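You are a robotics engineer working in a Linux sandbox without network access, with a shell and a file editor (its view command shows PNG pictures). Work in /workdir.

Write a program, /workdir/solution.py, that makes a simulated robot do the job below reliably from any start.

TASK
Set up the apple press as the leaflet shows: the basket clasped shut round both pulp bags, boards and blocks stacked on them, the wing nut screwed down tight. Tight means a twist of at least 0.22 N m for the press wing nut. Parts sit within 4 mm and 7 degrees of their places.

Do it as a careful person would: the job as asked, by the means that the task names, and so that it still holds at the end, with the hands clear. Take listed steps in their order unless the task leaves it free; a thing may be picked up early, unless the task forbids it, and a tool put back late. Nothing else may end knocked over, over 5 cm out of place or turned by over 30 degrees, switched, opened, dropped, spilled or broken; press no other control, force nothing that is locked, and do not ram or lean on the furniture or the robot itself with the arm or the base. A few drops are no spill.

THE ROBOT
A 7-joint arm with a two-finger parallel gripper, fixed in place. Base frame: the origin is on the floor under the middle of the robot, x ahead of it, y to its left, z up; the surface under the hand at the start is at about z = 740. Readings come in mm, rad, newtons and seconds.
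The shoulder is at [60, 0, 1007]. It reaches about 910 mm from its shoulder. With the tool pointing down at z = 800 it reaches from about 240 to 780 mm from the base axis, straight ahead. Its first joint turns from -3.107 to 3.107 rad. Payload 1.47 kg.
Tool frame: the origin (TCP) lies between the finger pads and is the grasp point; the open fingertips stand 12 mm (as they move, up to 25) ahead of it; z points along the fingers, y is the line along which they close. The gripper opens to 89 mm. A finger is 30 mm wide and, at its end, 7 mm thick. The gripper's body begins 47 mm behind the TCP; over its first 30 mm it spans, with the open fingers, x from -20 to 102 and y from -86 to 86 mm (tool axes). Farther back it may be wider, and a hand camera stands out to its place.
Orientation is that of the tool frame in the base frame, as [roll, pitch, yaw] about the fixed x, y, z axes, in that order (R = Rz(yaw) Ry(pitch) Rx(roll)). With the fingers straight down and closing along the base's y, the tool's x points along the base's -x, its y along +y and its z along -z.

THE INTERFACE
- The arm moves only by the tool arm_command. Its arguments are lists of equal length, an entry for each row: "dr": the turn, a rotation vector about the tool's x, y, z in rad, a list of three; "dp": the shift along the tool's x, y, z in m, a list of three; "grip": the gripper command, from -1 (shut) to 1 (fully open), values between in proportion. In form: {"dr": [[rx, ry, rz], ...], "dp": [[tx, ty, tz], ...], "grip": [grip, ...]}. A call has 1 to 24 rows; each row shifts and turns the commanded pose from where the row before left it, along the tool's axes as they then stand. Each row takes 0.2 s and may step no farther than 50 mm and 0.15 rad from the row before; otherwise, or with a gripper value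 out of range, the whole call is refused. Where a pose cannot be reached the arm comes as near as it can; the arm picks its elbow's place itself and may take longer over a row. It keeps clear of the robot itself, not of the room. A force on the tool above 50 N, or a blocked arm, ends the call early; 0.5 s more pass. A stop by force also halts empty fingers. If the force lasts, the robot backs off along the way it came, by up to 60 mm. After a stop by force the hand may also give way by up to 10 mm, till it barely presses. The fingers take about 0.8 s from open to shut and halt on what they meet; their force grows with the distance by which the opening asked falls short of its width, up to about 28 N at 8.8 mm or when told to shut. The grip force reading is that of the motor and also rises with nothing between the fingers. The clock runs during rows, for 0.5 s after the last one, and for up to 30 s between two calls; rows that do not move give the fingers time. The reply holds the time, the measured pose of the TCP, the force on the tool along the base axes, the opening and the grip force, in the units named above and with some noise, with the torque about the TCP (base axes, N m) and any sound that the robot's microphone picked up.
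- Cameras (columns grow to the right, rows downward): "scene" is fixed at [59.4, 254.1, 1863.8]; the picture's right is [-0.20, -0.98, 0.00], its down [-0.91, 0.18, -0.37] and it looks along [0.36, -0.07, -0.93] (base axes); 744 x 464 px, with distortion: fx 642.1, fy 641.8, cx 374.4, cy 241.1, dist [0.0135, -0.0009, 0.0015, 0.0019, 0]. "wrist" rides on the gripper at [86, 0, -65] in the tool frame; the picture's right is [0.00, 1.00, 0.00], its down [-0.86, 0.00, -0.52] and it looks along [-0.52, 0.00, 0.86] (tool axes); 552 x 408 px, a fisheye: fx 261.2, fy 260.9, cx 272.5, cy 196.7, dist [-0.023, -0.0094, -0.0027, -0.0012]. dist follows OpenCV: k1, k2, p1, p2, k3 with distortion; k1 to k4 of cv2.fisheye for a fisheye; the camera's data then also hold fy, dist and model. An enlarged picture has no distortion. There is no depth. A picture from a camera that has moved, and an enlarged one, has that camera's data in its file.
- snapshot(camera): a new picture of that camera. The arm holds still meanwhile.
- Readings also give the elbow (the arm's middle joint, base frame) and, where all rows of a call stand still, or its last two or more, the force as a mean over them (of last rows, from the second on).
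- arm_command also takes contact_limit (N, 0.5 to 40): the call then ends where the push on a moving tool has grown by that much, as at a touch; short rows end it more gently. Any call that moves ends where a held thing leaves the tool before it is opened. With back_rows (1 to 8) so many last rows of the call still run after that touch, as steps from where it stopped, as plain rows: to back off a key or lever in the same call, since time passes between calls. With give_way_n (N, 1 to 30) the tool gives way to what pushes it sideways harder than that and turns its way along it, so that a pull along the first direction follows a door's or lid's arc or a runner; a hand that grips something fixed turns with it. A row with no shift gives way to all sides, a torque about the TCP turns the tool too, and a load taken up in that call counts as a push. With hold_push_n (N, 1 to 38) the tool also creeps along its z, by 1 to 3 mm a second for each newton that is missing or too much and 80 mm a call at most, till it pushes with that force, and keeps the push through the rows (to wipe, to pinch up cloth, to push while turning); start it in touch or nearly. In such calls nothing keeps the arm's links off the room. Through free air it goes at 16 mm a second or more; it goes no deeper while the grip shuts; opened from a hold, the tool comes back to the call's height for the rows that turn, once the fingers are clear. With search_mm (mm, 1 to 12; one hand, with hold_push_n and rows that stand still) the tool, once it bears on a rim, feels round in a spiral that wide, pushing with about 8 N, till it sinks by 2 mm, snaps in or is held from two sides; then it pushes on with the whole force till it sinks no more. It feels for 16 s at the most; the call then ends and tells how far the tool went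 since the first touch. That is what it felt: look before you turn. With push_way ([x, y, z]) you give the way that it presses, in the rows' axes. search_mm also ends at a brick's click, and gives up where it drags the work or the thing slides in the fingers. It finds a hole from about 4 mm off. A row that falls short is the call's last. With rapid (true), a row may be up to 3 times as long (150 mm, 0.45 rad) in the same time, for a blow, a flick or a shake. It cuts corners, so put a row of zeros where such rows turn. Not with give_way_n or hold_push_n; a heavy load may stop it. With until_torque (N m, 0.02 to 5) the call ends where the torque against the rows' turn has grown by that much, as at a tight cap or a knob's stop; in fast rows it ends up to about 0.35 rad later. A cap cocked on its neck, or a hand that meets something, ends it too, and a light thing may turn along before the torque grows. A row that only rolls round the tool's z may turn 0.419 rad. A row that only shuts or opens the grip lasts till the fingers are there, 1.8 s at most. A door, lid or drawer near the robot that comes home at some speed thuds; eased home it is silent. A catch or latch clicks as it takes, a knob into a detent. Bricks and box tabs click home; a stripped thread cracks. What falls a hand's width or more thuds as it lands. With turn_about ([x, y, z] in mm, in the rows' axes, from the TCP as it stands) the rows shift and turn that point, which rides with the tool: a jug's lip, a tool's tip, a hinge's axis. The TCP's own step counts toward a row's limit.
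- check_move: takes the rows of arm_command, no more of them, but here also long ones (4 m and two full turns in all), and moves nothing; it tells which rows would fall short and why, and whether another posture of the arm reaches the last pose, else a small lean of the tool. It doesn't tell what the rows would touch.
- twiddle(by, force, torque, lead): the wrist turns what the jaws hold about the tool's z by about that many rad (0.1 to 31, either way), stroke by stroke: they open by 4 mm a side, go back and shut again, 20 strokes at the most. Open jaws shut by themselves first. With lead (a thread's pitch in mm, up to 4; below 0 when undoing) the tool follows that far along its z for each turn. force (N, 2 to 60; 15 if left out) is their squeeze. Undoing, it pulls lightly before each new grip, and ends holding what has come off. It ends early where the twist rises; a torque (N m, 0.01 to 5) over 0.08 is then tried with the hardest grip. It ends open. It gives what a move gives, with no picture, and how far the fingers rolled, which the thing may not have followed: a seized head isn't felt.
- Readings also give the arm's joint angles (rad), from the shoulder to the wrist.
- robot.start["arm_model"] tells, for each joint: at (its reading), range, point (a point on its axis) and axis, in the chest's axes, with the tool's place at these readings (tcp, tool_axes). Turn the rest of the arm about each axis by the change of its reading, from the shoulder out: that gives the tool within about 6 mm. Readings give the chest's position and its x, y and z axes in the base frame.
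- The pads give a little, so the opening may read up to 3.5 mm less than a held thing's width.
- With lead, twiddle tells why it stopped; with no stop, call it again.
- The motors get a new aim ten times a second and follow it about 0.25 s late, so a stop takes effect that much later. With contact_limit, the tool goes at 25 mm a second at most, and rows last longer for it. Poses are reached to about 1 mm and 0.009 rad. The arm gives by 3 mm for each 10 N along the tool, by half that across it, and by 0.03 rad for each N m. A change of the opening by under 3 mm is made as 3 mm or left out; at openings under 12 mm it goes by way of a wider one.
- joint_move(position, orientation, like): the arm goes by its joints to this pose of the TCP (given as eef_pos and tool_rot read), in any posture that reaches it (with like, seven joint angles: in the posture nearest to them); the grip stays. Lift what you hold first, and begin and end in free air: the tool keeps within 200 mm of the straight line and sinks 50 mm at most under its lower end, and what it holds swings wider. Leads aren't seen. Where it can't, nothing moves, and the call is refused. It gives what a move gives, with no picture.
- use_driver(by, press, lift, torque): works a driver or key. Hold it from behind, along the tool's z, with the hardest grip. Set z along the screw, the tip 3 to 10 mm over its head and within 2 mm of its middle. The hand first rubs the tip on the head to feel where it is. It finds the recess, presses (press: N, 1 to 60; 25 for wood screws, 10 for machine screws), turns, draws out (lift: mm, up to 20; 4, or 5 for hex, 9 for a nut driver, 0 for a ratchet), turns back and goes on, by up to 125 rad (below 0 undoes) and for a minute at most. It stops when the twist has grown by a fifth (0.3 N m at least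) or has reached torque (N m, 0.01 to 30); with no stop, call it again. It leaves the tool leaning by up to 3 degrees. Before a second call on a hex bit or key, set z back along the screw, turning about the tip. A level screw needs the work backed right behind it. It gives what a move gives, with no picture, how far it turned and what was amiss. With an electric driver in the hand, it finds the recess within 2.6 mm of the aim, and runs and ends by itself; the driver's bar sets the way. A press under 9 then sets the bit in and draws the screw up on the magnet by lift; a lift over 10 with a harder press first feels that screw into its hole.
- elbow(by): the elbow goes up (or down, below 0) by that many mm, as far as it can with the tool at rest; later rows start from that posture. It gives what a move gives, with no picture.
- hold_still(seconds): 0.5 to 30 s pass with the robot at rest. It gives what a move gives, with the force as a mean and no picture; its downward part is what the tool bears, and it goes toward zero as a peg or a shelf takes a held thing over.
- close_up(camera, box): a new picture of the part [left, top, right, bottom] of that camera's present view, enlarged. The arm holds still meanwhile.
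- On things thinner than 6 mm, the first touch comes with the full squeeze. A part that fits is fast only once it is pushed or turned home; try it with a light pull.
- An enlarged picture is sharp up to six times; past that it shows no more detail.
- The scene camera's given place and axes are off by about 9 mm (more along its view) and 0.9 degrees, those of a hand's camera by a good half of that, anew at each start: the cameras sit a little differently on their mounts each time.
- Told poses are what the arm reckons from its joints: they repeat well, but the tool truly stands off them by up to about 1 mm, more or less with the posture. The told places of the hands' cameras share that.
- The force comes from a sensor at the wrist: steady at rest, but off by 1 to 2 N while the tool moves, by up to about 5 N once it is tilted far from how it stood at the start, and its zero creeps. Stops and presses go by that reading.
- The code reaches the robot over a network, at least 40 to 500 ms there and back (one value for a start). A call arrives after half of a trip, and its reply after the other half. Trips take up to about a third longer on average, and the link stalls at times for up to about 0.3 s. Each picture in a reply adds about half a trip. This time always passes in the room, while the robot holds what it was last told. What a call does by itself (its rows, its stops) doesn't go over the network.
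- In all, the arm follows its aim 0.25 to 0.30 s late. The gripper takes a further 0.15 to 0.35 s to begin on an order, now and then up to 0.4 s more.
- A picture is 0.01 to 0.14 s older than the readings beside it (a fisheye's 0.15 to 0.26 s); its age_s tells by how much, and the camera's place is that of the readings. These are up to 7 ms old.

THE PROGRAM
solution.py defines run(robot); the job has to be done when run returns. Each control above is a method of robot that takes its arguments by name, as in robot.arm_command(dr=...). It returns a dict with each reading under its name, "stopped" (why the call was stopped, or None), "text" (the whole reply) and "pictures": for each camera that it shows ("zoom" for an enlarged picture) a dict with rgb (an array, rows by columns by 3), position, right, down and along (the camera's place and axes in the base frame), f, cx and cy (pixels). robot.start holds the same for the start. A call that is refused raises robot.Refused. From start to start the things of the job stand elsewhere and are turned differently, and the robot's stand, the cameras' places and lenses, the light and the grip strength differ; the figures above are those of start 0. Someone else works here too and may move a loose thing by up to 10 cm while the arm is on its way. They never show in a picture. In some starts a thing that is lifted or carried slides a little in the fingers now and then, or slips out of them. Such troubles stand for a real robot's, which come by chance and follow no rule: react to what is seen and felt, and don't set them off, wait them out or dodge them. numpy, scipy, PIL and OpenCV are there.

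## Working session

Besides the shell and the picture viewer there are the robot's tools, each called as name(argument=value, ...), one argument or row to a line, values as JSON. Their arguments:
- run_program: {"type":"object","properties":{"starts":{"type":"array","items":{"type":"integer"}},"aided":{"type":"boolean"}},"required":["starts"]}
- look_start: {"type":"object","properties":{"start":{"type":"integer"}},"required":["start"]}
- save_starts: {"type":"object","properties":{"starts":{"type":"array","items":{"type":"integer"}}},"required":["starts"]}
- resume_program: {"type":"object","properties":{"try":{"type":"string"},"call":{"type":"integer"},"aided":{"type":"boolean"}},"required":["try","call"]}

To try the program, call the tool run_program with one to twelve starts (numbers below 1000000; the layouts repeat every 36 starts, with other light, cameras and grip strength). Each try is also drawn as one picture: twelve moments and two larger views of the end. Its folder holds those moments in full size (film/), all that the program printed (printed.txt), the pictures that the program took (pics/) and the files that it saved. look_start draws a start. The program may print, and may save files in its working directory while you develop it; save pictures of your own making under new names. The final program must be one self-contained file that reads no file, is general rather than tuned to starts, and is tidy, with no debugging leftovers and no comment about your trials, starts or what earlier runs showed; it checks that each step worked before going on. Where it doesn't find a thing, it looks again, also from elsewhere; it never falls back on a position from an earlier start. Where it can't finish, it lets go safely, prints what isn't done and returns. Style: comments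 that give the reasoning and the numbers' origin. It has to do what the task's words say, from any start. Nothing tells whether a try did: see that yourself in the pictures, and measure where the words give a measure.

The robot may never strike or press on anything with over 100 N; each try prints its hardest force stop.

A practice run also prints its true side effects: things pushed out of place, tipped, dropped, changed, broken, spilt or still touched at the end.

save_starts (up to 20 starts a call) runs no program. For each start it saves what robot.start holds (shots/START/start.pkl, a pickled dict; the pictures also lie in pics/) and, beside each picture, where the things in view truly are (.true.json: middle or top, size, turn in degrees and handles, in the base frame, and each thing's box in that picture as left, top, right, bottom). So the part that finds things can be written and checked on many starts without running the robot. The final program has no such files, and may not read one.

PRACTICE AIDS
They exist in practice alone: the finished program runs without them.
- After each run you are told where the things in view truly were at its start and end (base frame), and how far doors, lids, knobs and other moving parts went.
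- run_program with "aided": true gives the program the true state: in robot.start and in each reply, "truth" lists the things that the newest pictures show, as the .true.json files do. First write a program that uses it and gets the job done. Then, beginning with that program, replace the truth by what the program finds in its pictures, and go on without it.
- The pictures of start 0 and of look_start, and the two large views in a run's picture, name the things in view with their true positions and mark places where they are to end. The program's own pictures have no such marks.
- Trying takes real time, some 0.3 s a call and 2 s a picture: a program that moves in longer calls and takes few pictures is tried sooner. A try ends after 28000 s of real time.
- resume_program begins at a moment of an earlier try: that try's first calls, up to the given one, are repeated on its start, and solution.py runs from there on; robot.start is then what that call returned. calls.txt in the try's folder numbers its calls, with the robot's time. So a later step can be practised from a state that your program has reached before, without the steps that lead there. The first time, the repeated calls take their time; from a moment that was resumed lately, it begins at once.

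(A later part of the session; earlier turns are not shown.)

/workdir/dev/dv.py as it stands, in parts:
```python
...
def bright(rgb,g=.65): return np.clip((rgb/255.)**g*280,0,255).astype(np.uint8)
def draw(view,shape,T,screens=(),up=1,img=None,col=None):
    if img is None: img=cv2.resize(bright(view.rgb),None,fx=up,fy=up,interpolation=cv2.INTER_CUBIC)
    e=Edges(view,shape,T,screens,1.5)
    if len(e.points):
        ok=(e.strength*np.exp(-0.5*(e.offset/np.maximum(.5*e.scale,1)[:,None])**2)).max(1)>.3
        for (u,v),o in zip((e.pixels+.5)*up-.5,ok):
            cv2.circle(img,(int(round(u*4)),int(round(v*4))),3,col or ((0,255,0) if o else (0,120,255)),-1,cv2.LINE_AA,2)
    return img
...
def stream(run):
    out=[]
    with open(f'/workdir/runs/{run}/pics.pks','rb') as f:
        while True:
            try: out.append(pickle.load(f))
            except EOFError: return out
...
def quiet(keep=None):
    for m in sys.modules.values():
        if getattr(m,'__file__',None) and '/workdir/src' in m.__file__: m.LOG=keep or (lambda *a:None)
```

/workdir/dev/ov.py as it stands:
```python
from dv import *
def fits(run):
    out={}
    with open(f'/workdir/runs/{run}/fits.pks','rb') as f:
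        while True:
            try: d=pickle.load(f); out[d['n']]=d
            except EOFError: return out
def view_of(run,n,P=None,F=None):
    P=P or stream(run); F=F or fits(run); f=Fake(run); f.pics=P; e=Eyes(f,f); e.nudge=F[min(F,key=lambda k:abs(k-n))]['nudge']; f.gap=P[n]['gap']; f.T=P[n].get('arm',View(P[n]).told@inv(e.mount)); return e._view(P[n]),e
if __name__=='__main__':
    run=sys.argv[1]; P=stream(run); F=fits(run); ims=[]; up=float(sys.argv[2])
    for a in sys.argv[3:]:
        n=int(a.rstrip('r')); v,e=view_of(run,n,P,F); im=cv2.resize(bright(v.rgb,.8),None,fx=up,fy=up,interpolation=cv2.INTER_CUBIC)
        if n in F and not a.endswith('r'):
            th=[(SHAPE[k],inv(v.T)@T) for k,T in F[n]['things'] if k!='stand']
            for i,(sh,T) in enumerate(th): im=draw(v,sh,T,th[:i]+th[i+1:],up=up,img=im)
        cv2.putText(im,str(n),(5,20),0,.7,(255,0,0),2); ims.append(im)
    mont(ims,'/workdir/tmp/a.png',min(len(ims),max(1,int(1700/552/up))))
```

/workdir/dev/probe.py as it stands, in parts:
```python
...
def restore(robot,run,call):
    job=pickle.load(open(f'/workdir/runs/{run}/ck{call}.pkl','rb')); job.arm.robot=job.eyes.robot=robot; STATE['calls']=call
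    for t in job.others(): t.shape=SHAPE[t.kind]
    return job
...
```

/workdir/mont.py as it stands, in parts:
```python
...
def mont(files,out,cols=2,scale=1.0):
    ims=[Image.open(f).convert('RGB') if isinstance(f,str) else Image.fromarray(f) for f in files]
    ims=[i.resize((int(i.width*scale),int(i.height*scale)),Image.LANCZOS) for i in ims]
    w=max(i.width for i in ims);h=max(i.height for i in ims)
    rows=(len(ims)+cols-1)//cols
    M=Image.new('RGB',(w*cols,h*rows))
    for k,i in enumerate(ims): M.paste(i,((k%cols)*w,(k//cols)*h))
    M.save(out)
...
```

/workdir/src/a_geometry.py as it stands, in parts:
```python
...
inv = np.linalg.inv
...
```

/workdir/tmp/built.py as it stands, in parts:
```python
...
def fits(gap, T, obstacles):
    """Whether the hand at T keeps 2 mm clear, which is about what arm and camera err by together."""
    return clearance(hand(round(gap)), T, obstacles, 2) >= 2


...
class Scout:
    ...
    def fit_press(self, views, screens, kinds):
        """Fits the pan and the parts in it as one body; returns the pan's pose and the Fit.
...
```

```bash
cd /workdir; grep -h "peak MB" runs/049*/log.txt | tr '\n' ' '; echo; cat dev/ev.py; python dev/ev.py $(cd runs; ls -d 048* 049*) | cut -c1-420; OMP_NUM_THREADS=1 python dev/t43.py 049
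```

```text
peak MB 242 peak MB 248 peak MB 244 peak MB 244 peak MB 242 peak MB 243 peak MB 244 peak MB 243 peak MB 242 peak MB 243 
import sys,re
# one line of events per run
for run in sys.argv[1:]:
    out=[]; 
    for l in open(f'/workdir/runs/{run}/log.txt'):
        l=re.sub(r'\s+',' ',l).strip(); nums=[float(x) for x in re.findall(r'-?\d+\.?\d*',l)]
        if l.startswith('== fetch'): out.append('\nFETCH '+l.split()[2])
        elif l.startswith('=='): out.append('\n'*(l.split()[1] in('bag','block','plate') and l.split()[1] not in ''.join(out))+f"|{l.split()[1]}")
        elif l.startswith(('SLIP','LOST')): out.append(' '.join(l.split()[:2]))
        elif l.startswith('nudge'): out.append('nudge-'+l.split()[1])
        elif l.startswith('lowered'): out.append('L' if nums[2]<3.5 else f'RIM{nums[2]:.0f}')
        elif l.startswith('held'): out.append('h' if max(abs(x) for x in nums[:6])<2.5 and nums[6]>.4 else f'H({nums[0]:.0f},{nums[2]:.0f},{nums[4]:.0f}d s{nums[6]})')
        elif l.startswith('seated'): out.append(f"({nums[0]:.0f},{nums[1]:.0f},{nums[2]:.0f},{nums[5]:.0f}d s{nums[6]:.1f})".replace('-0,','0,').replace('-0d','0d'))
        elif l.startswith('sight'):
            if nums[-1]<.35 or nums[-2]<.5: out.append(f'sight c{nums[-2]} s{nums[-1]}')
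        elif l.startswith('pan '): out.append('PAN')
        elif l.startswith('slow'): out.append(f'{nums[1]}')
        elif l.startswith('stroke'): out.append('s')
        elif 'force' in l and 'above' in l or l.startswith(('refused','Traceback')): out.append(l[-70:])
    print(run,' '.join(out).replace('h h','hh').replace(' L ',' ').replace('s s','ss').replace('s s','ss'))
048_start93 PAN PAN PAN |basket hh (0,-2,0,0d s0.6) |basket hh (0,0,0,-1d s0.6) |clasp hh (2,0,-1,0d s0.5) |clasp hh (0,1,-1,0d s0.6) 
|bag hh (2,-3,1,0d s0.6) nudge-bag (0,0,-1,1d s0.6) |bag hh (-2,3,1,-3d s0.6) nudge-bag (2,1,-1,-2d s0.6) (0,-1,0,0d s0.5) (0,1,0,0d s0.6) (0,1,0,-1d s0.5) (0,0,0,0d s0.6) |board hh (0,0,1,0d s0.6) |board hh (1,-1,1,0d s0.6) (0,0,0,-2d s0.6) (1,-1,0,-1d s0.4) 
|block sight c0.01 s0.07 LOST block |block hh (-1,-1,0,0d s0.7) |block hh (-1,-1,1,0d s0.8) |block hh (0,2,0,0d s0.6) hh (-1,-1,-1,0d s0.7) |block h H(1,-1,3d s0.69) h (1,-1,0,0d s0.7) 
|plate H(-0,6,-0d s0.66) H(-0,6,-0d s0.67) h (0,0,-1,0d s0.7) |nut H(-3,2,-3d s0.51) H(-3,2,-3d s0.54) hh h ssssssssssss 0.08 0.15 0.12 0.13 0.13 0.21 0.13 0.19 0.28 0.23 0.12 0.36 0.39 (0,-1,0,1d s0.6)
049_start108 PAN PAN PAN |basket LOST pan |basket hh (1,0,0,0d s0.6) |basket hh (0,0,0,0d s0.6) |clasp hh (0,0,-2,2d s0.5) |clasp hh (0,-1,3,1d s0.6) 
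|bag hh (0,3,-1,-3d s0.6) nudge-bag (0,1,0,-3d s0.7) |bag hh (-3,2,-2,-2d s0.7) nudge-bag (-3,1,1,-2d s0.7) nudge-bag (-3,1,1,-2d s0.7) (1,0,0,0d s0.6) (-1,1,0,0d s0.6) (1,0,0,2d s0.6) (0,1,0,5d s0.7) nudge-clasp (0,1,2,0d s0.6) |board hh (1,0,0,0d s0.8) |board hh (0,0,1,0d s0.6) (1,-1,0,2d s0.5) (0,0,0,0d s0.6) 
|block hh (0,0,-1,0d s0.7) |block hh (-1,0,0,0d s0.8) |block hh (-1,-2,-1,0d s0.7) h (1,-1,-1,0d s0.6) |block hh (0,0,-1,0d s0.7) 
|plate hh (0,0,-1,0d s0.8) |nut hh sssssssssss 0.1 0.08 0.09 0.14 0.11 0.15 0.14 0.13 0.19 0.17 0.23 0.19 0.25 0.27 0.3 0.32 0.33 0.23 0.27 0.29 0.47 0.44 (0,0,0,2d s0.7)
049_start112 PAN PAN PAN |basket hh (1,1,-1,0d s0.6) |basket hh (0,0,0,-1d s0.6) |clasp H(1,-1,-3d s0.58) h (0,-2,-2,0d s0.5) |clasp H(1,0,-3d s0.62) h (2,0,3,0d s0.4) 
|bag hh (0,-3,1,1d s0.6) nudge-bag (1,-2,2,1d s0.6) nudge-bag (2,2,1,1d s0.6) nudge-bag (2,1,0,3d s0.6) nudge-bag (2,2,1,1d s0.6) |bag hh (0,-4,0,-1d s0.5) nudge-bag (1,1,-1,-1d s0.5) (1,0,0,0d s0.5) (-1,0,0,0d s0.5) (-1,-1,-1,0d s0.4) (1,0,0,-1d s0.7) |board hh RIM6 h (0,1,3,0d s0.7) nudge-board (1,0,1,0d s0.7) |board hh (0,1,0,0d s0.8) (-1,0,-1,0d s0.5) (1,0,0,0d s0.6) 
|block hh (0,-1,0,0d s0.7) |block hh (-2,1,1,0d s0.7) hh (-1,0,0,0d s0.7) |block hh (1,0,-1,0d s0.6) |block hh (-1,1,0,0d s0.7) 
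|plate hh (0,0,-1,0d s0.7) |nut hh h sssssssssss 0.05 0.05 0.09 0.09 0.13 0.04 0.08 0.0 0.15 0.01 0.07 0.02 0.18 0.21 0.2 0.2 0.09 0.21 0.18 0.18 0.16 0.24 0.18 0.23 0.25 0.3 0.28 0.17 0.33 0.3 0.29 0.4 0.4 (0,1,0,1d s0.7)
049_start113 PAN PAN PAN |basket hh (2,0,0,0d s0.5) |basket hh RIM6 h (-1,0,0,0d s0.5) |clasp H(2,0,-3d s0.59) h (-2,0,0,0d s0.4) |clasp hh (0,1,-1,-1d s0.4) 
|bag hh (-3,-1,0,-1d s0.7) nudge-bag (0,0,-2,0d s0.6) 
FETCH bag |bag hh (-1,-4,1,0d s0.7) nudge-bag (0,0,0,0d s0.6) (0,-1,0,1d s0.6) (-2,1,0,0d s0.5) (0,0,-1,1d s0.6) (-2,1,-1,1d s0.6) |board hh (0,0,1,-1d s0.7) |board hh (1,0,0,0d s0.7) (0,0,-1,0d s0.6) (-2,0,0,1d s0.6) 
|block hh (0,0,0,0d s0.7) |block hh (-1,0,-1,0d s0.8) |block hh (-1,0,-1,0d s0.7) |block hh (1,0,0,0d s0.7) 
|plate hh (-1,0,-1,0d s0.7) |nut hh sssssssssss 0.07 0.08 0.08 0.11 0.07 0.11 0.11 0.11 0.13 0.1 0.1 0.13 0.12 0.12 0.16 0.12 0.16 0.16 0.19 0.18 0.23 0.17 0.23 0.14 0.11 0.12 0.21 0.1 0.18 0.3 0.3 0.15 0.38 0.32 0.36 0.23 0.42 0.39 (0,1,-1,1d s0.7)
049_start115 PAN PAN PAN |basket hh (0,0,-1,0d s0.6) |basket hh (0,0,-1,0d s0.6) |clasp H(2,-1,-2d s0.54) h (0,0,-1,0d s0.5) |clasp H(0,0,-3d s0.55) h (0,0,2,0d s0.4) 
|bag hh (-4,-2,1,3d s0.5) nudge-bag (-3,2,1,4d s0.6) nudge-bag (-2,2,-2,2d s0.6) nudge-bag (-2,3,0,3d s0.6) nudge-bag (-1,-1,-2,1d s0.6) |bag hh (-1,2,0,-1d s0.6) nudge-bag (0,-2,0,-1d s0.6) (-2,0,0,0d s0.6) (0,0,0,0d s0.6) (0,1,0,-3d s0.6) (-1,0,0,-2d s0.5) |board hh (1,2,0,0d s0.7) |board hh (1,0,0,0d s0.7) (1,1,0,-3d s0.6) (0,0,0,-2d s0.5) 
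|block hh (-1,0,-1,0d s0.7) |block hh (0,0,-1,0d s0.7) |block hh (1,-1,-1,0d s0.6) |block hh (1,0,-1,0d s0.6) 
|plate hh RIM27 h RIM27 hh (0,0,-1,0d s0.7) |nut sight c0.0 s0.07 LOST nut |nut hh sssssssssss 0.08 0.07 0.1 0.08 0.12 0.12 0.16 0.17 0.21 0.15 0.18 0.21 0.25 0.22 0.26 0.26 0.3 0.33 0.31 0.29 0.34 0.27 0.28 0.25 0.25 0.29 0.24 0.26 0.2 0.24 0.17 0.2 0.17 0.16 0.19 0.09 0.19 0.14 0.13 0.13 0.13 0.13 0.11 0.09 0.08 0.06 0.02 0.04 0.01 0.01 0.13 0.28 0.31 0.37 0.52 (0,0,-1,33d s0.7)
049_start116 PAN PAN PAN |basket hh (-1,1,0,0d s0.5) |basket sight c-0.02 s0.04 LOST basket |basket hh RIM6 h (1,0,0,0d s0.6) |clasp H(-2,0,3d s0.64) h (0,0,1,0d s0.5) |clasp hh (1,-1,1,0d s0.5) 
|bag H(2,-2,4d s0.7) H(2,-1,5d s0.69) h RIM69 h RIM71 h RIM71 hh RIM69 hh RIM72 hh RIM71 hh RIM17 hh RIM77 LOST bag |bag H(2,-1,4d s0.72) H(1,-1,5d s0.72) h RIM4 h RIM4 h RIM5 hh RIM5 h RIM4 hh RIM76 LOST bag |bag H(2,-2,-1d s0.61) LOST pan |bag H(3,-2,-1d s0.62) h LOST pan |bag sight c0.39 s0.51 hh (-1,2,-1,-2d s0.6) 
FETCH bag |bag hh (-1,-4,1,4d s0.6) nudge-bag (0,2,0,3d s0.5) (-2,0,0,0d s0.5) (1,1,-1,0d s0.5) (-1,1,0,-2d s0.6) (0,0,0,-1d s0.6) |board hh RIM6 h RIM4 h RIM6 h RIM6 hh RIM6 H(-0,-1,3d s0.72) h (-2,0,0,-1d s0.7) |board hh (0,1,1,-1d s0.7) (-1,0,1,-2d s0.6) (0,0,0,-2d s0.6) 
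|block H(4,-5,2d s0.79) H(5,-6,2d s0.76) h RIM4 h RIM4 h RIM4 h RIM4 hh (0,-1,1,0d s0.7) |block hh (-1,-1,0,0d s0.8) |block hh (0,2,-1,0d s0.7) |block hh (1,0,0,0d s0.6) 
|plate hh (0,1,-1,0d s0.7) |nut hh hh sssssssssss 0.01 0.02 0.01 0.02 0.09 0.14 0.11 0.12 0.13 0.13 0.16 0.15 0.15 0.18 0.25 0.27 0.21 0.2 0.29 0.33 0.38 0.36 (0,1,-1,2d s0.7)
049_start117 PAN PAN PAN |basket hh (0,0,-1,0d s0.6) |basket hh (0,0,-1,1d s0.6) |clasp H(1,-1,-3d s0.64) h (0,0,-1,0d s0.6) |clasp hh (1,1,1,0d s0.5) 
|bag hh (-1,-2,-1,-1d s0.5) nudge-bag (-2,-2,2,-2d s0.6) nudge-bag (-1,-2,0,-1d s0.5) |bag hh (0,-2,0,2d s0.6) nudge-bag (2,-1,1,2d s0.7) (-1,0,0,0d s0.5) (1,0,0,0d s0.5) (-1,0,-1,-1d s0.6) (1,0,-1,0d s0.4) |board hh (0,0,0,0d s0.7) |board hh RIM4 h (1,-1,1,0d s0.6) (-1,1,-1,1d s0.6) (1,0,-1,1d s0.4) 
|block hh (0,1,-1,0d s0.8) |block hh (0,0,0,0d s0.8) |block hh (0,1,-1,0d s0.6) |block sight c-0.22 s0.14 LOST block |block hh (0,2,0,0d s0.6) h H(5,8,-10d s0.71) h (0,0,0,0d s0.6) 
|plate hh (0,-1,-1,0d s0.8) |nut hh sssssssssss 0.04 0.09 0.04 0.1 0.11 0.1 0.11 0.1 0.12 0.11 0.13 0.15 0.12 0.12 0.08 0.11 0.12 0.16 0.12 0.25 0.24 0.13 0.28 0.17 0.2 0.22 0.3 0.32 0.32 0.24 0.34 0.51 0.34 0.35 0.42 0.46 (0,0,-1,3d s0.7)
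049_start121 PAN PAN PAN |basket hh (-1,0,0,0d s0.6) |basket hh (1,1,0,0d s0.5) |clasp H(-2,-0,3d s0.58) h (0,2,1,-1d s0.5) |clasp hh (-1,1,0,0d s0.5) 
|bag hh (2,-2,1,2d s0.6) nudge-bag (1,0,0,1d s0.6) |bag hh (-1,2,1,2d s0.6) nudge-bag (0,3,0,0d s0.6) nudge-bag (0,2,1,1d s0.7) (-1,1,0,0d s0.5) (0,1,0,0d s0.5) (0,2,-1,0d s0.6) (-2,0,0,1d s0.5) |board hh (0,-1,0,0d s0.6) |board hh (0,0,1,0d s0.7) (0,2,-1,0d s0.6) (-1,0,0,-1d s0.5) 
|block hh (0,-1,0,0d s0.6) |block hh (0,0,0,0d s0.7) |block hh (-1,0,0,0d s0.5) |block hh (-1,0,0,0d s0.6) 
|plate hh (0,0,-1,0d s0.6) |nut hh sssssssssss 0.08 0.1 0.16 0.18 0.11 0.16 0.09 0.15 0.1 0.08 0.18 0.18 0.08 0.1 0.14 0.19 0.32 0.3 0.07 0.35 0.31 0.2 0.29 0.36 0.28 0.32 0.51 0.48 (0,0,-1,1d s0.7)
049_start122 PAN PAN PAN |basket hh (-1,0,-1,0d s0.6) |basket hh (0,0,0,0d s0.6) |clasp H(1,-0,-3d s0.66) h (1,0,0,0d s0.6) |clasp H(1,0,-3d s0.62) h (1,1,1,0d s0.5) 
|bag hh (-2,-3,0,1d s0.6) nudge-bag (-1,0,-1,2d s0.5) |bag hh (0,2,0,0d s0.6) (0,0,0,1d s0.6) (1,1,0,0d s0.5) (1,-1,0,0d s0.6) (0,0,0,0d s0.6) |board hh (1,0,1,0d s0.8) |board hh (0,-1,0,0d s0.7) (1,0,0,0d s0.7) (0,-1,0,-1d s0.5) 
|block hh (-1,0,-1,0d s0.8) |block hh (0,0,0,0d s0.8) |block hh (0,0,-1,0d s0.7) |block hh (0,-1,0,0d s0.7) 
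|plate hh (0,0,-1,0d s0.7) |nut hh sssssssssss 0.1 0.13 0.05 0.13 0.13 0.14 0.07 0.15 0.2 0.21 0.17 0.23 0.13 0.22 0.23 0.1 0.28 0.21 0.32 0.39 0.42 (0,0,0,2d s0.7)
049_start124 PAN PAN PAN |basket hh (-1,1,0,0d s0.6) |basket hh (1,-1,0,0d s0.6) |clasp hh (0,-1,-1,0d s0.5) |clasp H(2,0,-3d s0.65) h (2,-2,0,1d s0.6) 
|bag hh (-1,2,0,2d s0.6) nudge-bag (-1,1,2,1d s0.7) |bag sight c0.06 s0.08 LOST bag |bag hh (0,3,0,-2d s0.5) nudge-bag (0,-1,-1,-3d s0.6) (-1,0,0,0d s0.5) (1,0,0,0d s0.5) (-1,-1,-1,1d s0.5) (1,1,0,0d s0.6) |board hh (2,1,1,0d s0.7) |board hh (0,0,1,1d s0.7) (0,-1,0,1d s0.6) (1,0,0,0d s0.6) 
|block hh (-1,0,-1,0d s0.8) |block hh (0,0,0,0d s0.8) |block hh (-1,1,0,0d s0.6) |block h H(3,8,-10d s0.67) h (0,2,0,-1d s0.7) 
|plate hh (0,0,-1,0d s0.7) |nut H(-2,2,-2d s0.59) H(-2,2,-2d s0.58) hh ssssssssssss 0.06 -0.07 -0.04 0.02 0.06 0.1 0.04 0.1 0.09 0.15 0.04 0.12 0.09 0.05 0.21 0.16 0.13 0.15 0.09 0.06 0.15 0.22 0.12 0.27 0.23 0.21 0.31 0.21 0.19 0.17 0.15 0.26 0.27 0.14 0.34 0.41 0.36 (0,0,-1,2d s0.7)
049_start125 PAN PAN PAN |basket hh (1,0,-1,0d s0.6) |basket hh (0,-1,0,0d s0.6) |clasp H(2,3,-2d s0.59) H(2,3,-2d s0.61) h (0,1,-1,0d s0.6) |clasp hh (0,1,3,1d s0.5) hh RIM5 H(-0,1,3d s0.59) h (0,1,2,1d s0.5) 
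|bag hh (1,-2,1,0d s0.6) nudge-bag (2,1,3,0d s0.7) nudge-bag (2,2,-1,-1d s0.6) nudge-bag (2,0,1,1d s0.6) |bag hh (-2,-2,0,1d s0.5) nudge-bag (-2,0,1,1d s0.6) (1,-1,0,0d s0.5) (-1,-1,0,0d s0.6) (-1,0,0,0d s0.6) (0,-1,-1,0d s0.4) |board sight c-0.11 s0.09 LOST board |board hh RIM10 h (-1,3,2,-4d s0.6) hh RIM5 h (-2,1,0,0d s0.6) |board SLIP board LOST board |board hh (1,1,1,0d s0.7) (0,1,0,0d s0.6) (0,0,-1,0d s0.6) 
|block SLIP block LOST block |block hh (0,1,0,0d s0.7) |block hh (-1,0,-1,0d s0.7) |block hh (0,0,0,0d s0.6) |block hh (-2,-1,-1,0d s0.7) 
|plate hh (1,-1,-1,0d s0.6) |nut SLIP nut LOST nut |nut hh sssssssssss 0.05 0.09 0.13 0.17 0.08 0.11 0.17 0.21 0.11 0.14 0.23 0.21 0.3 0.21 0.15 0.17 0.23 0.34 0.38 0.33 0.22 0.37 0.45 (0,0,-1,1d s0.6)
049_start108 
  t8 gx28 (2.8,0.1|3.2,0.5 -3d) (1.4,-0.0|1.1,-0.3 -3d) 
  t30 gx-33 (2.5,-2.5|2.5,-1.9 2d) (1.6,-3.1|0.5,-2.2 2d) (1.0,-2.7|0.5,-1.1 2d)
049_start112 
  t8 gx-28 (2.8,-0.4|2.2,0.6 -1d) (2.0,-1.0|1.3,0.7 -1d) (-1.9,-2.4|-2.9,-1.0 -1d) (-1.1,-2.0|-2.8,-1.1 -3d) (-1.6,-1.7|-2.8,-1.1 -1d) 
  t8 gx28 (3.6,0.1|3.5,0.0 -1d) (-1.1,0.6|-2.6,1.6 -1d)
049_start113 
  t8 gx28 (3.2,-1.5|3.0,0.3 -1d) (-0.1,-0.3|0.3,0.3 -0d) 
  t8 gx-28 (3.3,-2.5|3.5,-0.8 -0d) (0.6,-0.1|-0.2,-0.1 0d)
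049_start115 
  t8 gx28 (2.4,-3.7|3.0,-2.4 3d) (-2.0,-3.0|-2.9,-1.3 4d) (-2.4,-1.8|-2.0,-1.3 2d) (-2.9,-2.4|-2.0,-1.3 3d) (0.9,-1.0|1.0,-0.2 1d) 
  t8 gx28 (2.4,0.6|2.1,0.6 -1d) (-1.6,0.2|-1.9,0.6 -1d)
049_start116 
  t22 gx-34 
  t22 gx-34 
  t22 gx-30 
  t22 gx-30 
  t-22 gx-30 (1.7,-0.7|-0.0,-0.3 2d) 
  t8 gx-28 (4.3,0.6|4.1,1.7 -4d) (-1.5,-0.1|-1.0,0.7 -3d)
049_start117 
  t8 gx28 (1.8,-1.1|1.7,-0.3 -1d) (2.4,-1.8|1.8,-0.4 -2d) (1.7,-1.0|1.6,-0.3 -1d) 
  t8 gx-28 (2.5,-0.4|2.0,-0.1 -2d) (1.1,-1.6|0.0,-1.3 -2d)
049_start121 
  t15 gx-31 (1.6,-1.7|1.2,-1.1 -2d) (0.4,-1.3|0.1,-1.3 -1d) 
  t8 gx-28 (2.5,-0.9|3.1,0.8 -2d) (2.6,0.1|3.1,0.9 -0d) (1.7,0.4|2.0,1.9 -1d)
049_start122 
  t8 gx28 (3.0,-2.1|3.6,-0.4 1d) (-0.5,-1.1|-1.4,0.7 2d) 
  t8 gx28 (2.0,-0.2|2.3,-0.4 -0d)
049_start124 
  t8 gx-28 (2.0,-1.2|2.4,0.7 -2d) (1.1,-0.8|1.3,0.7 -1d) 
  t8 gx28 
  t8 gx28 (2.6,0.3|3.4,0.6 -2d) (-1.3,0.2|-0.6,-0.2 -3d)
049_start125 
  t8 gx-28 (2.5,-1.1|2.4,0.6 -0d) (-1.3,-2.1|-2.6,-0.1 -0d) (-1.9,-1.5|-2.6,-0.2 1d) (-0.2,-2.2|-0.6,-1.3 -1d) 
  t8 gx28 (1.7,-1.9|1.1,-2.3 1d) (0.4,-1.5|-0.1,-1.3 1d)
```

```bash
cd /workdir && grep -v "^    [0-9]" runs/049_start116/log.txt | awk '/^== bag/{n++} n>=1 && n<=5' | cut -c1-190 | head -120
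```

```text
== bag cost 3.1 drop 25 [ 9.6 22. ] [90.1 22. ] [-33.9  29.3  96. ]
  press [563.6  92.4 739.8] [ 4.2 -5.8  0.9  0. ] 0.54 n101
sight bag [426.5 656.9 784.2] [ 1.  -1.6  0. ] 0.94 0.74
    #53 err bag [ 1.6 -1.7 -1.1] y-0.2 lean 0.0/0
sight bag [425.5 656.8 784.2] [-1.  -0.1  0. ] 0.68 0.52
    #54 err bag [ 0.6 -1.8 -1.1] y0.4 lean 0.0/0
  resting [ 0.5 -2.1 -0.3] [ 0.1 -0.3  2.6] 0.52
    #55 err bag [-0.2 -3.3 -0.9] y1.9 lean 0.2/1
  press [560.1  95.5 737.5] [ 0.7 -2.7 -1.5 -0. ] 0.41 n180
  held [ 1.5 -0.1 -1.5  0.1  4.  -0.9] 0.70 n320
  held [ 1.5 -0.1 -1.4  0.1  4.7 -1.1] 0.69 n642
  press [559.4  98.2 739.1] [-0.   0.   0.2 -0.3] 0.36 n1221
    #58 err bag [2.  1.1 3.7] y3.8 lean 4.4/1 pan [-0.6 -1.8 -0.9] y-0.3 lean 0.0/0
  held [ 0.3 -0.1 -0.  -0.1  0.7 -0. ] 0.71 n323
  press [559.8  99.7 739.7] [0.4 1.5 0.7 0.1] 0.41 n1100
    #59 err bag [2.9 2.2 4.2] y3.8 lean 0.7/5 pan [-0.2 -0.3 -0.3] y0.0 lean 0.0/0
  lowered [ 0.7 -0.1 69.1] drop 25.3 True
  held [ 0.2 -0.  -0.1 -0.1 -0.1 -0. ] 0.69 n318
  press [560.   99.7 739.4] [ 0.3 -0.   0.5  0.1] 0.42 n1079
    #60 err bag [3.  1.8 3.7] y3.8 lean 0.2/6 pan [ 0.  -0.3 -0.6] y0.1 lean 0.0/0
  lowered [-0.1  0.2 71. ] drop 25.3 True
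  held [ 0.1 -0.   0.  -0.1 -0.1  0. ] 0.67 n320
  press [559.6  99.4 739.7] [-0.4 -0.3  0.7  0.1] 0.41 n1088
    #61 err bag [2.2 2.1 4. ] y3.3 lean 0.4/6 pan [-0.4 -0.6 -0.3] y0.0 lean 0.0/0
  lowered [-0.7  0.3 70.7] drop 25.3 True
  held [-0.3  0.1  0.1 -0.   0.1 -0.1] 0.64 n316
  press [559.6  99.6 739.6] [-0.   0.1  0.6  0.1] 0.42 n1077
    #62 err bag [2.8 2.1 3.7] y3.9 lean 0.2/6 pan [-0.4 -0.4 -0.4] y0.1 lean 0.0/0
  held [ 0.1 -0.   0.  -0.1  0.1  0. ] 0.71 n317
  press [559.7  99.4 739.5] [ 0.1 -0.2  0.6  0.1] 0.43 n1049
    #63 err bag [3.1 1.3 3.5] y3.9 lean 0.2/6 pan [-0.3 -0.6 -0.5] y0.1 lean 0.0/0
  lowered [ 0.7 -0.3 69.1] drop 25.3 True
  held [ 0.7 -0.1 -0.7 -0.1 -1.9  0.2] 0.70 n328
  press [559.9  99.7 739.6] [0.2 0.3 0.6 0.1] 0.42 n1095
    #64 err bag [3.2 1.9 4.3] y3.1 lean 2.5/7 pan [-0.1 -0.3 -0.4] y0.0 lean 0.0/0
  held [ 0.2 -0.1 -0.1 -0.1 -0.7  0.3] 0.71 n328
  press [559.7  99.5 739.7] [-0.2 -0.1  0.8  0.1] 0.42 n1044
    #65 err bag [2.5 2.  4.5] y2.9 lean 1.1/5 pan [-0.3 -0.5 -0.3] y0.0 lean 0.0/0
  lowered [-1.1  0.3 71.6] drop 25.3 True
  held [-0.1  0.   0.  -0.  -0.1 -0. ] 0.67 n323
  press [559.5  99.2 739.6] [-0.2 -0.3  0.6  0.1] 0.42 n1003
    #66 err bag [2.2 1.  4.2] y3.0 lean 0.4/4 pan [-0.5 -0.8 -0.4] y0.1 lean 0.0/0
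  held [-0.4  0.   0.3 -0.   0.5  0. ] 0.72 n327
  press [559.7  99.5 739.7] [0.2 0.3 0.7 0. ] 0.42 n1023
    #67 err bag [3.1 1.4 3.2] y3.0 lean 0.4/5 pan [-0.3 -0.5 -0.3] y-0.0 lean 0.0/0
  lowered [ 0.4 -0.2 71.3] drop 25.3 True
  held [-0.4  0.   0.2 -0.   0.7 -0.1] 0.71 n324
  press [559.7  99.7 739.7] [-0.   0.1  0.8  0.1] 0.42 n1019
    #68 err bag [2.9 1.5 4.2] y3.1 lean 0.7/5 pan [-0.3 -0.3 -0.3] y0.0 lean 0.0/0
  held [ 0.1  0.  -0.1 -0.  -0.1 -0. ] 0.70 n327
  press [559.8  99.5 739.8] [ 0.1 -0.1  0.8  0. ] 0.43 n994
    #69 err bag [3.  2.1 4.3] y3.1 lean 0.2/6 pan [-0.2 -0.5 -0.2] y0.0 lean 0.0/0
  lowered [ 0.2  0.8 17.4] drop 25.3 True
  held [-0.1  0.   0.3 -0.1  0.7 -0. ] 0.71 n327
  press [559.9  99.6 739.5] [0.2 0.1 0.6 0.1] 0.41 n1017
    #70 err bag [3.3 1.4 3.6] y2.9 lean 0.6/6 pan [-0.1 -0.4 -0.5] y0.0 lean 0.0/0
  held [ 0.5  0.  -0.4 -0.1 -0.8 -0. ] 0.71 n321
  press [559.9  99.4 739.4] [ 0.  -0.3  0.5  0.1] 0.38 n1092
    #71 err bag [3.3 2.2 3.8] y2.8 lean 1.8/7 pan [-0.1 -0.6 -0.6] y0.0 lean 0.0/0
  lowered [-0.4 -0.2 77.3] drop 25.3 True
LOST bag Lost(<f_find.Thing object at 0x7f4a59f76f50>)
  press [559.4 100.1 737.9] [-0.5  0.7 -1.   0. ] 0.36 n1141
checkpoint 237
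== bag cost 3.1 drop 25 [10.4 22. ] [90. 22.] [-33.9  29.3  96. ]
  press [565.9  93.  740. ] [ 5.9 -6.3  1.1 -0. ] 0.54 n100
sight bag [428.2 657.5 784.2] [2.7 0.7 0. ] 0.94 0.75
    #75 err bag [ 1.3 -1.1 -1.1] y-0.6 lean 0.0/0
sight bag [427.5 657.2 784.2] [-0.7 -0.4  0. ] 0.67 0.50
    #76 err bag [ 0.7 -1.5 -1.1] y-0.2 lean 0.0/0
  resting [-0.6 -2.2 -0.2] [ 0.2 -0.2  2.5] 0.54
    #77 err bag [-0.8 -3.2 -0.9] y2.3 lean 0.3/0
  press [559.8  97.6 739.6] [-0.1 -1.8  0.6  0. ] 0.38 n176
  held [ 1.6 -0.1 -1.4  0.1  3.9 -0.8] 0.72 n326
  held [ 1.4 -0.1 -1.4  0.   4.6 -1. ] 0.72 n652
  press [558.7  97.8 738.7] [-1.3 -1.6 -0.2 -0.1] 0.35 n1145
    #80 err bag [2.2 1.2 3.6] y3.8 lean 4.3/0 pan [-1.3 -2.2 -1.3] y-0.1 lean 0.0/0
  held [ 0.3 -0.1 -0.  -0.1  0.4  0. ] 0.69 n328
  press [559.7  99.1 739.2] [ 1.   1.2  0.2 -0. ] 0.40 n1117
    #81 err bag [2.9 1.3 2.9] y2.8 lean 0.2/5 pan [-0.3 -0.9 -0.8] y-0.0 lean 0.0/0
  lowered [-0.1  1.4  4.5] drop 25.3 False
  held [ 0.1 -0.  -0.  -0.1 -0.1  0.1] 0.71 n321
  press [559.9  99.  739.3] [ 0.2 -0.1  0.4  0. ] 0.39 n1121
    #82 err bag [2.8 1.8 3.4] y2.8 lean 0.3/5 pan [-0.1 -1.  -0.7] y-0.0 lean 0.0/0
  lowered [0.6 0.3 4.3] drop 25.3 True
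  held [-0.2  0.1  0.1 -0.   0.2 -0.1] 0.71 n321
  press [559.7  99.3 738.8] [-0.2  0.3 -0.1  0.1] 0.39 n1095
    #83 err bag [2.3 1.7 2.8] y2.9 lean 0.1/5 pan [-0.3 -0.7 -1.2] y0.0 lean 0.0/0
  lowered [-0.2 -0.   4.7] drop 25.3 True
  held [ 0.3 -0.  -0.2 -0.1 -0.1  0.1] 0.66 n317
  press [559.6  99.1 739. ] [-0.2 -0.2  0.1  0.1] 0.41 n1074
    #84 err bag [2.9 1.4 2.9] y2.8 lean 0.3/5 pan [-0.4 -0.9 -1. ] y0.0 lean 0.0/0
  held [-0.1  0.1 -0.  -0.  -0.1 -0.1] 0.71 n322
  press [559.5  99.  739.2] [-0.1 -0.1  0.2  0.1] 0.41 n1069
    #85 err bag [2.1 0.9 3. ] y2.9 lean 0.4/5 pan [-0.5 -1.  -0.8] y0.0 lean 0.0/0
  lowered [0.1 0.  4.7] drop 25.3 True
  held [-0.1 -0.   0.2 -0.1  0.3 -0. ] 0.70 n328
  press [559.6  99.2 739. ] [0.2 0.2 0.1 0.1] 0.40 n1098
    #86 err bag [2.3 1.9 3.1] y3.9 lean 0.2/5 pan [-0.4 -0.8 -1. ] y0.0 lean 0.0/0
  lowered [-0.4  0.1  4.3] drop 25.3 True
  held [ 0.1 -0.1  0.1 -0.1  0.2  0.1] 0.71 n314
  press [559.7  99.  739.2] [ 0.  -0.2  0.3 -0. ] 0.38 n1103
    #87 err bag [2.3 1.2 3. ] y2.8 lean 0.4/6 pan [-0.3 -1.  -0.8] y-0.0 lean 0.0/0
  held [-0.   0.  -0.1 -0.1 -0.1 -0. ] 0.71 n320
  press [559.6  98.8 739.2] [-0.1 -0.2  0.2  0. ] 0.39 n1108
    #88 err bag [2.8 1.7 3.3] y2.9 lean 0.5/6 pan [-0.4 -1.2 -0.8] y-0.0 lean 0.0/0
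  lowered [ 0.9 -0.6 76.2] drop 25.3 True
LOST bag Lost(<f_find.Thing object at 0x7f4a59f76f50>)
  press [559.4  99.9 738.1] [-0.2  1.1 -0.8  0. ] 0.36 n1146
checkpoint 307
== bag cost 3.2 drop 31 [ 9.8 22. ] [-90.  22.] [-29.8  29.7  90.9]
  press [564.   91.2 740.4] [ 4.4 -7.5  1.5 -0. ] 0.52 n100
sight bag [427.8 656.9 784.2] [ 0.2 -0.2  0. ] 0.94 0.75
    #92 err bag [ 1.9 -1.7 -1.1] y0.3 lean 0.0/0
sight bag [425.6 655.4 784.2] [-2.2 -1.5  0. ] 0.68 0.46
    #93 err bag [-0.3 -3.2 -1.1] y2.3 lean 0.0/0
  resting [ 0.5 -2.  -0.3] [ 0.2 -0.  -0.1] 0.54
    #94 err bag [-0.6 -3.5 -0.9] y1.4 lean 0.3/1
  press [560.1  98.6 739.4] [ 0.5 -0.1  0.4 -0. ] 0.53 n338
  held [ 2.5 -0.1 -1.9 -0.1 -0.7 -0.2] 0.61 n306
  press [558.9  96.6 738.8] [-0.7 -2.1 -0.2  0.1] 0.17 n1260
```

```bash
cd /workdir/dev && OMP_NUM_THREADS=1 python ov.py 049_start116 1 53 54 55 55r 58 58r && grep -v "^    [0-9]" ../runs/049_start116/log.txt | awk '/^== bag/{n++} n>=3 && n<=5' | cut -c1-190 | sed -n '12,50p'
```

```text
LOST pan Lost(<f_find.Thing object at 0x7f4a59f7a490>)
  press [559.3  99.5 738.5] [-0.3  0.7 -0.4  0. ] 0.36 n1139
checkpoint 336
== bag cost 3.5 drop 31 [11.3 22. ] [-90.  22.] [-29.8  29.7  90.9]
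  press [565.5  92.1 740.2] [ 5.9 -6.7  1.3 -0. ] 0.52 n99
sight bag [429.7 655.5 784.2] [4.1 0.1 0. ] 0.94 0.78
    #100 err bag [ 1.8 -2.1 -1.1] y0.2 lean 0.0/0
sight bag [429.3 655.6 784.2] [-0.4  0.   0. ] 0.67 0.47
    #101 err bag [ 1.4 -2.1 -1.1] y0.1 lean 0.0/0
  resting [-0.5 -2.4  0.3] [ 0.1 -0.4  2.3] 0.54
    #102 err bag [-0.4 -3.3 -1. ] y2.5 lean 0.2/0
  press [560.   98.2 739.3] [ 0.4 -0.6  0.3  0. ] 0.59 n568
  held [ 3.  -0.2 -2.2 -0.1 -0.9 -0.2] 0.62 n303
  held [ 0.2  0.1 -0.3  0.1  0.8 -0.1] 0.59 n597
  press [559.   96.9 738.7] [-0.6 -1.8 -0.3  0.1] 0.17 n1175
LOST pan Lost(<f_find.Thing object at 0x7f4a59f7a490>)
  press [559.4  99.6 738.3] [-0.2  0.8 -0.7 -0. ] 0.38 n1134
checkpoint 367
== bag cost 3.9 drop 31 [-170.9  -22. ] [ 90. -22.] [-29.8  29.7  90.9]
  press [559.4  90.9 740.2] [-0.2 -7.9  1.3 -0. ] 0.52 n78
sight bag [425.5 653.6 784.2] [-3.8 -1.9  0. ] 0.83 0.57
    #109 err bag [-3.4 -4.  -1.1] y-0.1 lean 0.0/0
sight bag [426.  655.  784.2] [0.6 1.3 0. ] 0.39 0.51
    #110 err bag [-2.9 -2.7 -1.1] y-0.3 lean 0.0/0
  resting [ 2.7 -0.4  0.3] [-0.1  0.   1. ] 0.40
    #111 err bag [-0.9 -1.7 -1.1] y0.7 lean 0.1/0
  press [561.1  96.9 739.5] [ 1.5 -1.9  0.5 -0. ] 0.35 n363
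  held [ 0.1  0.2 -0.7  0.2  0.2  0.2] 0.59 n150
  press [559.   97.9 739. ] [-0.6 -0.8  0.1  0.1] 0.36 n1808
    #113 err bag [-1.2  1.5  0.1] y0.8 lean 0.1/1 pan [-1.  -2.1 -1. ] y0.1 lean 0.0/0
  held [ 0.3 -0.  -0.4 -0.   0.1  0.3] 0.73 n160
  press [559.3  97.9 738.9] [ 0.3 -0.1  0.   0.1] 0.35 n1676
    #114 err bag [-1.4  1.9 -0.2] y1.0 lean 0.3/1 pan [-0.7 -2.1 -1.1] y0.0 lean 0.0/0
  lowered [ 1.   0.8 -1.3] drop 31.5 False
  press [559.6  97.6 739.6] [ 0.2 -0.3  0.7 -0. ] 0.45 n1945
  seated [-0.7  1.7 -0.9 -0.1 -0.5 -1.6] 0.59 n331
    #116 err bag [-0.8 -0.7 -1.3] y0.3 lean 0.5/0 pan [-0.4 -2.4 -0.4] y-0.0 lean 0.0/0
checkpoint 395
== fetch bag [525. 400.] cost 1.9 [ 0.  0. 15.] [-6.5 45. ]
```

View /workdir/tmp/a.png

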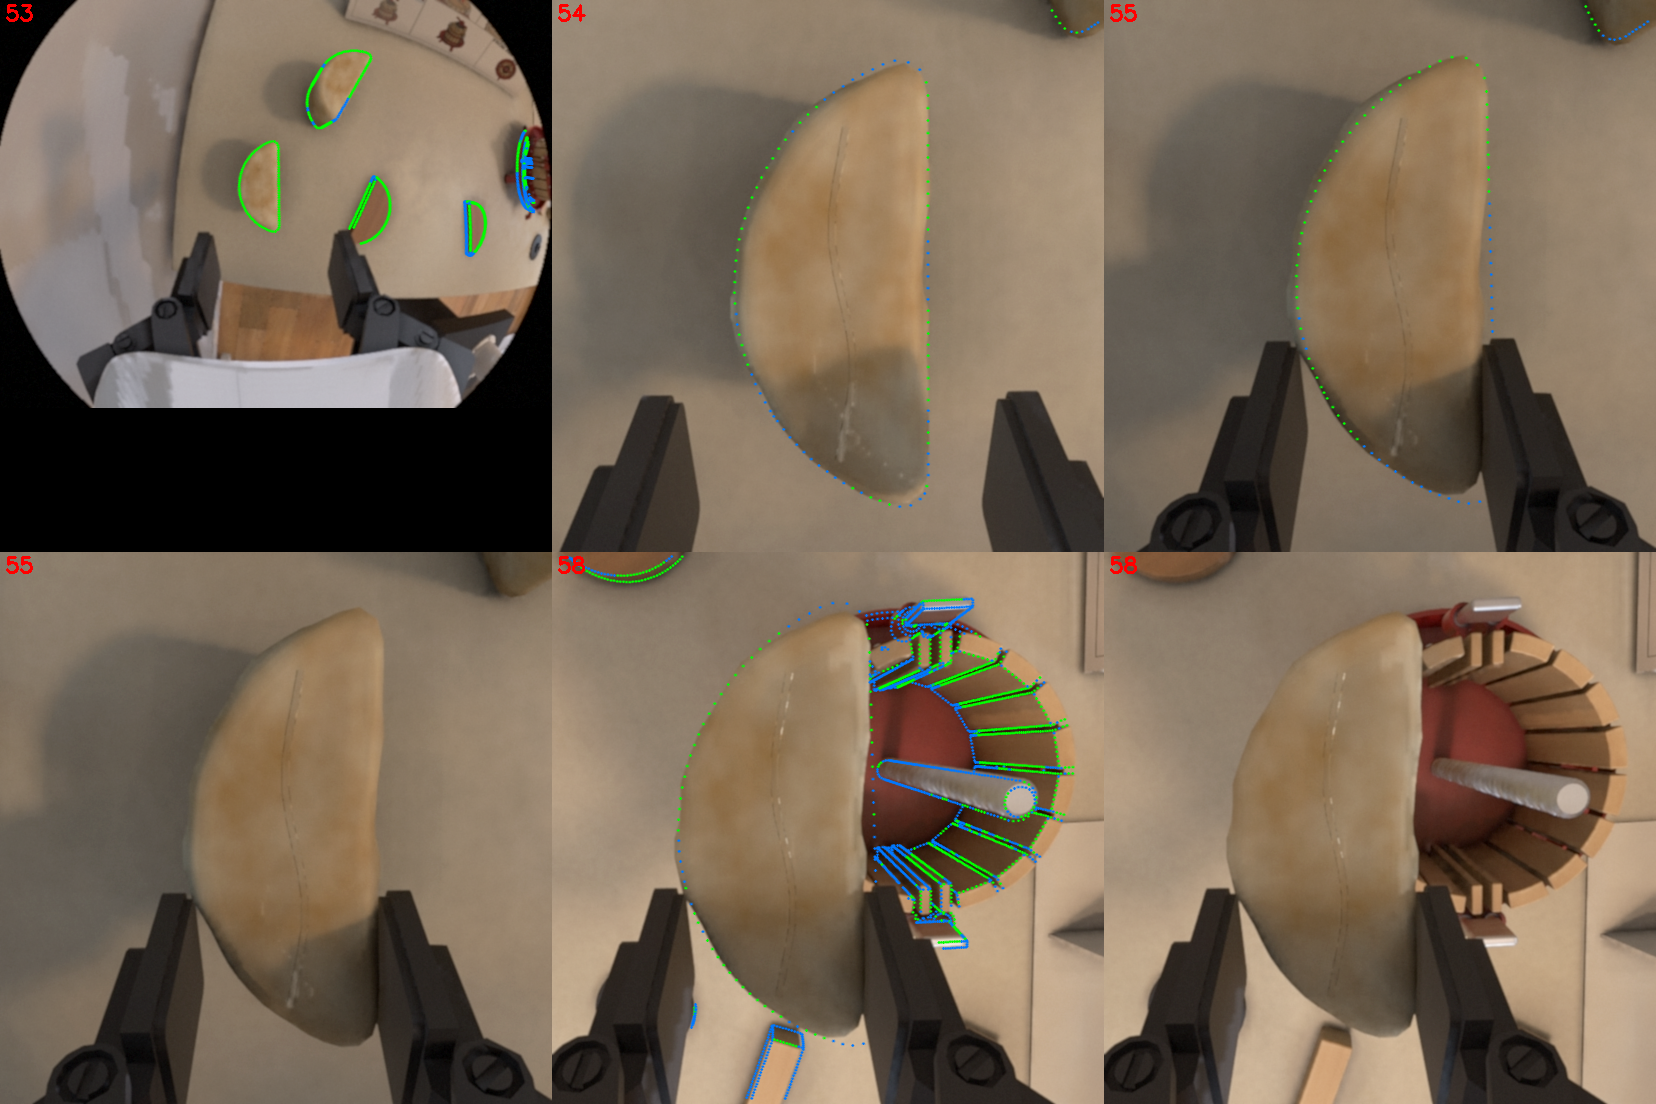

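```bash
cd /workdir/dev && cat > t48.py <<'EOF'
from dv import *
import i_job,probe,ov
from i_job import *
quiet(print)
run='049_start116'; P=stream(run); F=ov.fits(run)
job=probe.restore(None,run,307); ims=[]
for n in (96,105):
    v,e=ov.view_of(run,n,P,F)
    k,T=F[94 if n<100 else 102]['things'][-1]; v0,_=ov.view_of(run,94 if n<100 else 102,P,F); T=v.tool@inv(v0.tool)@T
    for kinds in (['pan'],['basket'],['pan','basket']): job.fit_press([v],[(SHAPE['bag'],T)],kinds)
    im=bright(v.rgb,.8); ims.append(im.copy()); th=[(t.shape,inv(v.T)@t.T) for t in job.press]+[(SHAPE['bag'],inv(v.T)@T)]
    for i,(sh,U) in enumerate(th): im=draw(v,sh,U,th[:i]+th[i+1:],img=im)
    ims.append(im)
mont(ims,'/workdir/tmp/a.png',2)
EOF
OMP_NUM_THREADS=1 python t48.py; grep -h "^  press" ../runs/04[589]*/log.txt | awk '{s=$(NF-1); n=substr($NF,2); if(n>500) h[int(s*20)/20]++} END{for(k in h) print k,h[k]}' | sort -n
```

```text
  press [561.   98.8 739.7] [ 1.4 -0.   0.8  0. ] 0.41 n201
  press [558.9  96.6 738.9] [-0.7 -2.2 -0.1  0.1] 0.19 n1047
  press [558.9  96.7 738.8] [-0.7 -2.1 -0.2  0.1] 0.17 n1267
  press [561.   98.8 739.6] [1.4 0.  0.6 0. ] 0.36 n194
  press [559.   96.8 738.7] [-0.6 -1.9 -0.2  0.1] 0.18 n962
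  press [559.   96.9 738.7] [-0.6 -1.8 -0.3  0.1] 0.17 n1179
0.05 1
0.35 17
0.4 30
0.45 29
0.5 31
0.55 16
0.6 24
0.65 24
0.7 21
0.75 6
0.8 1
```

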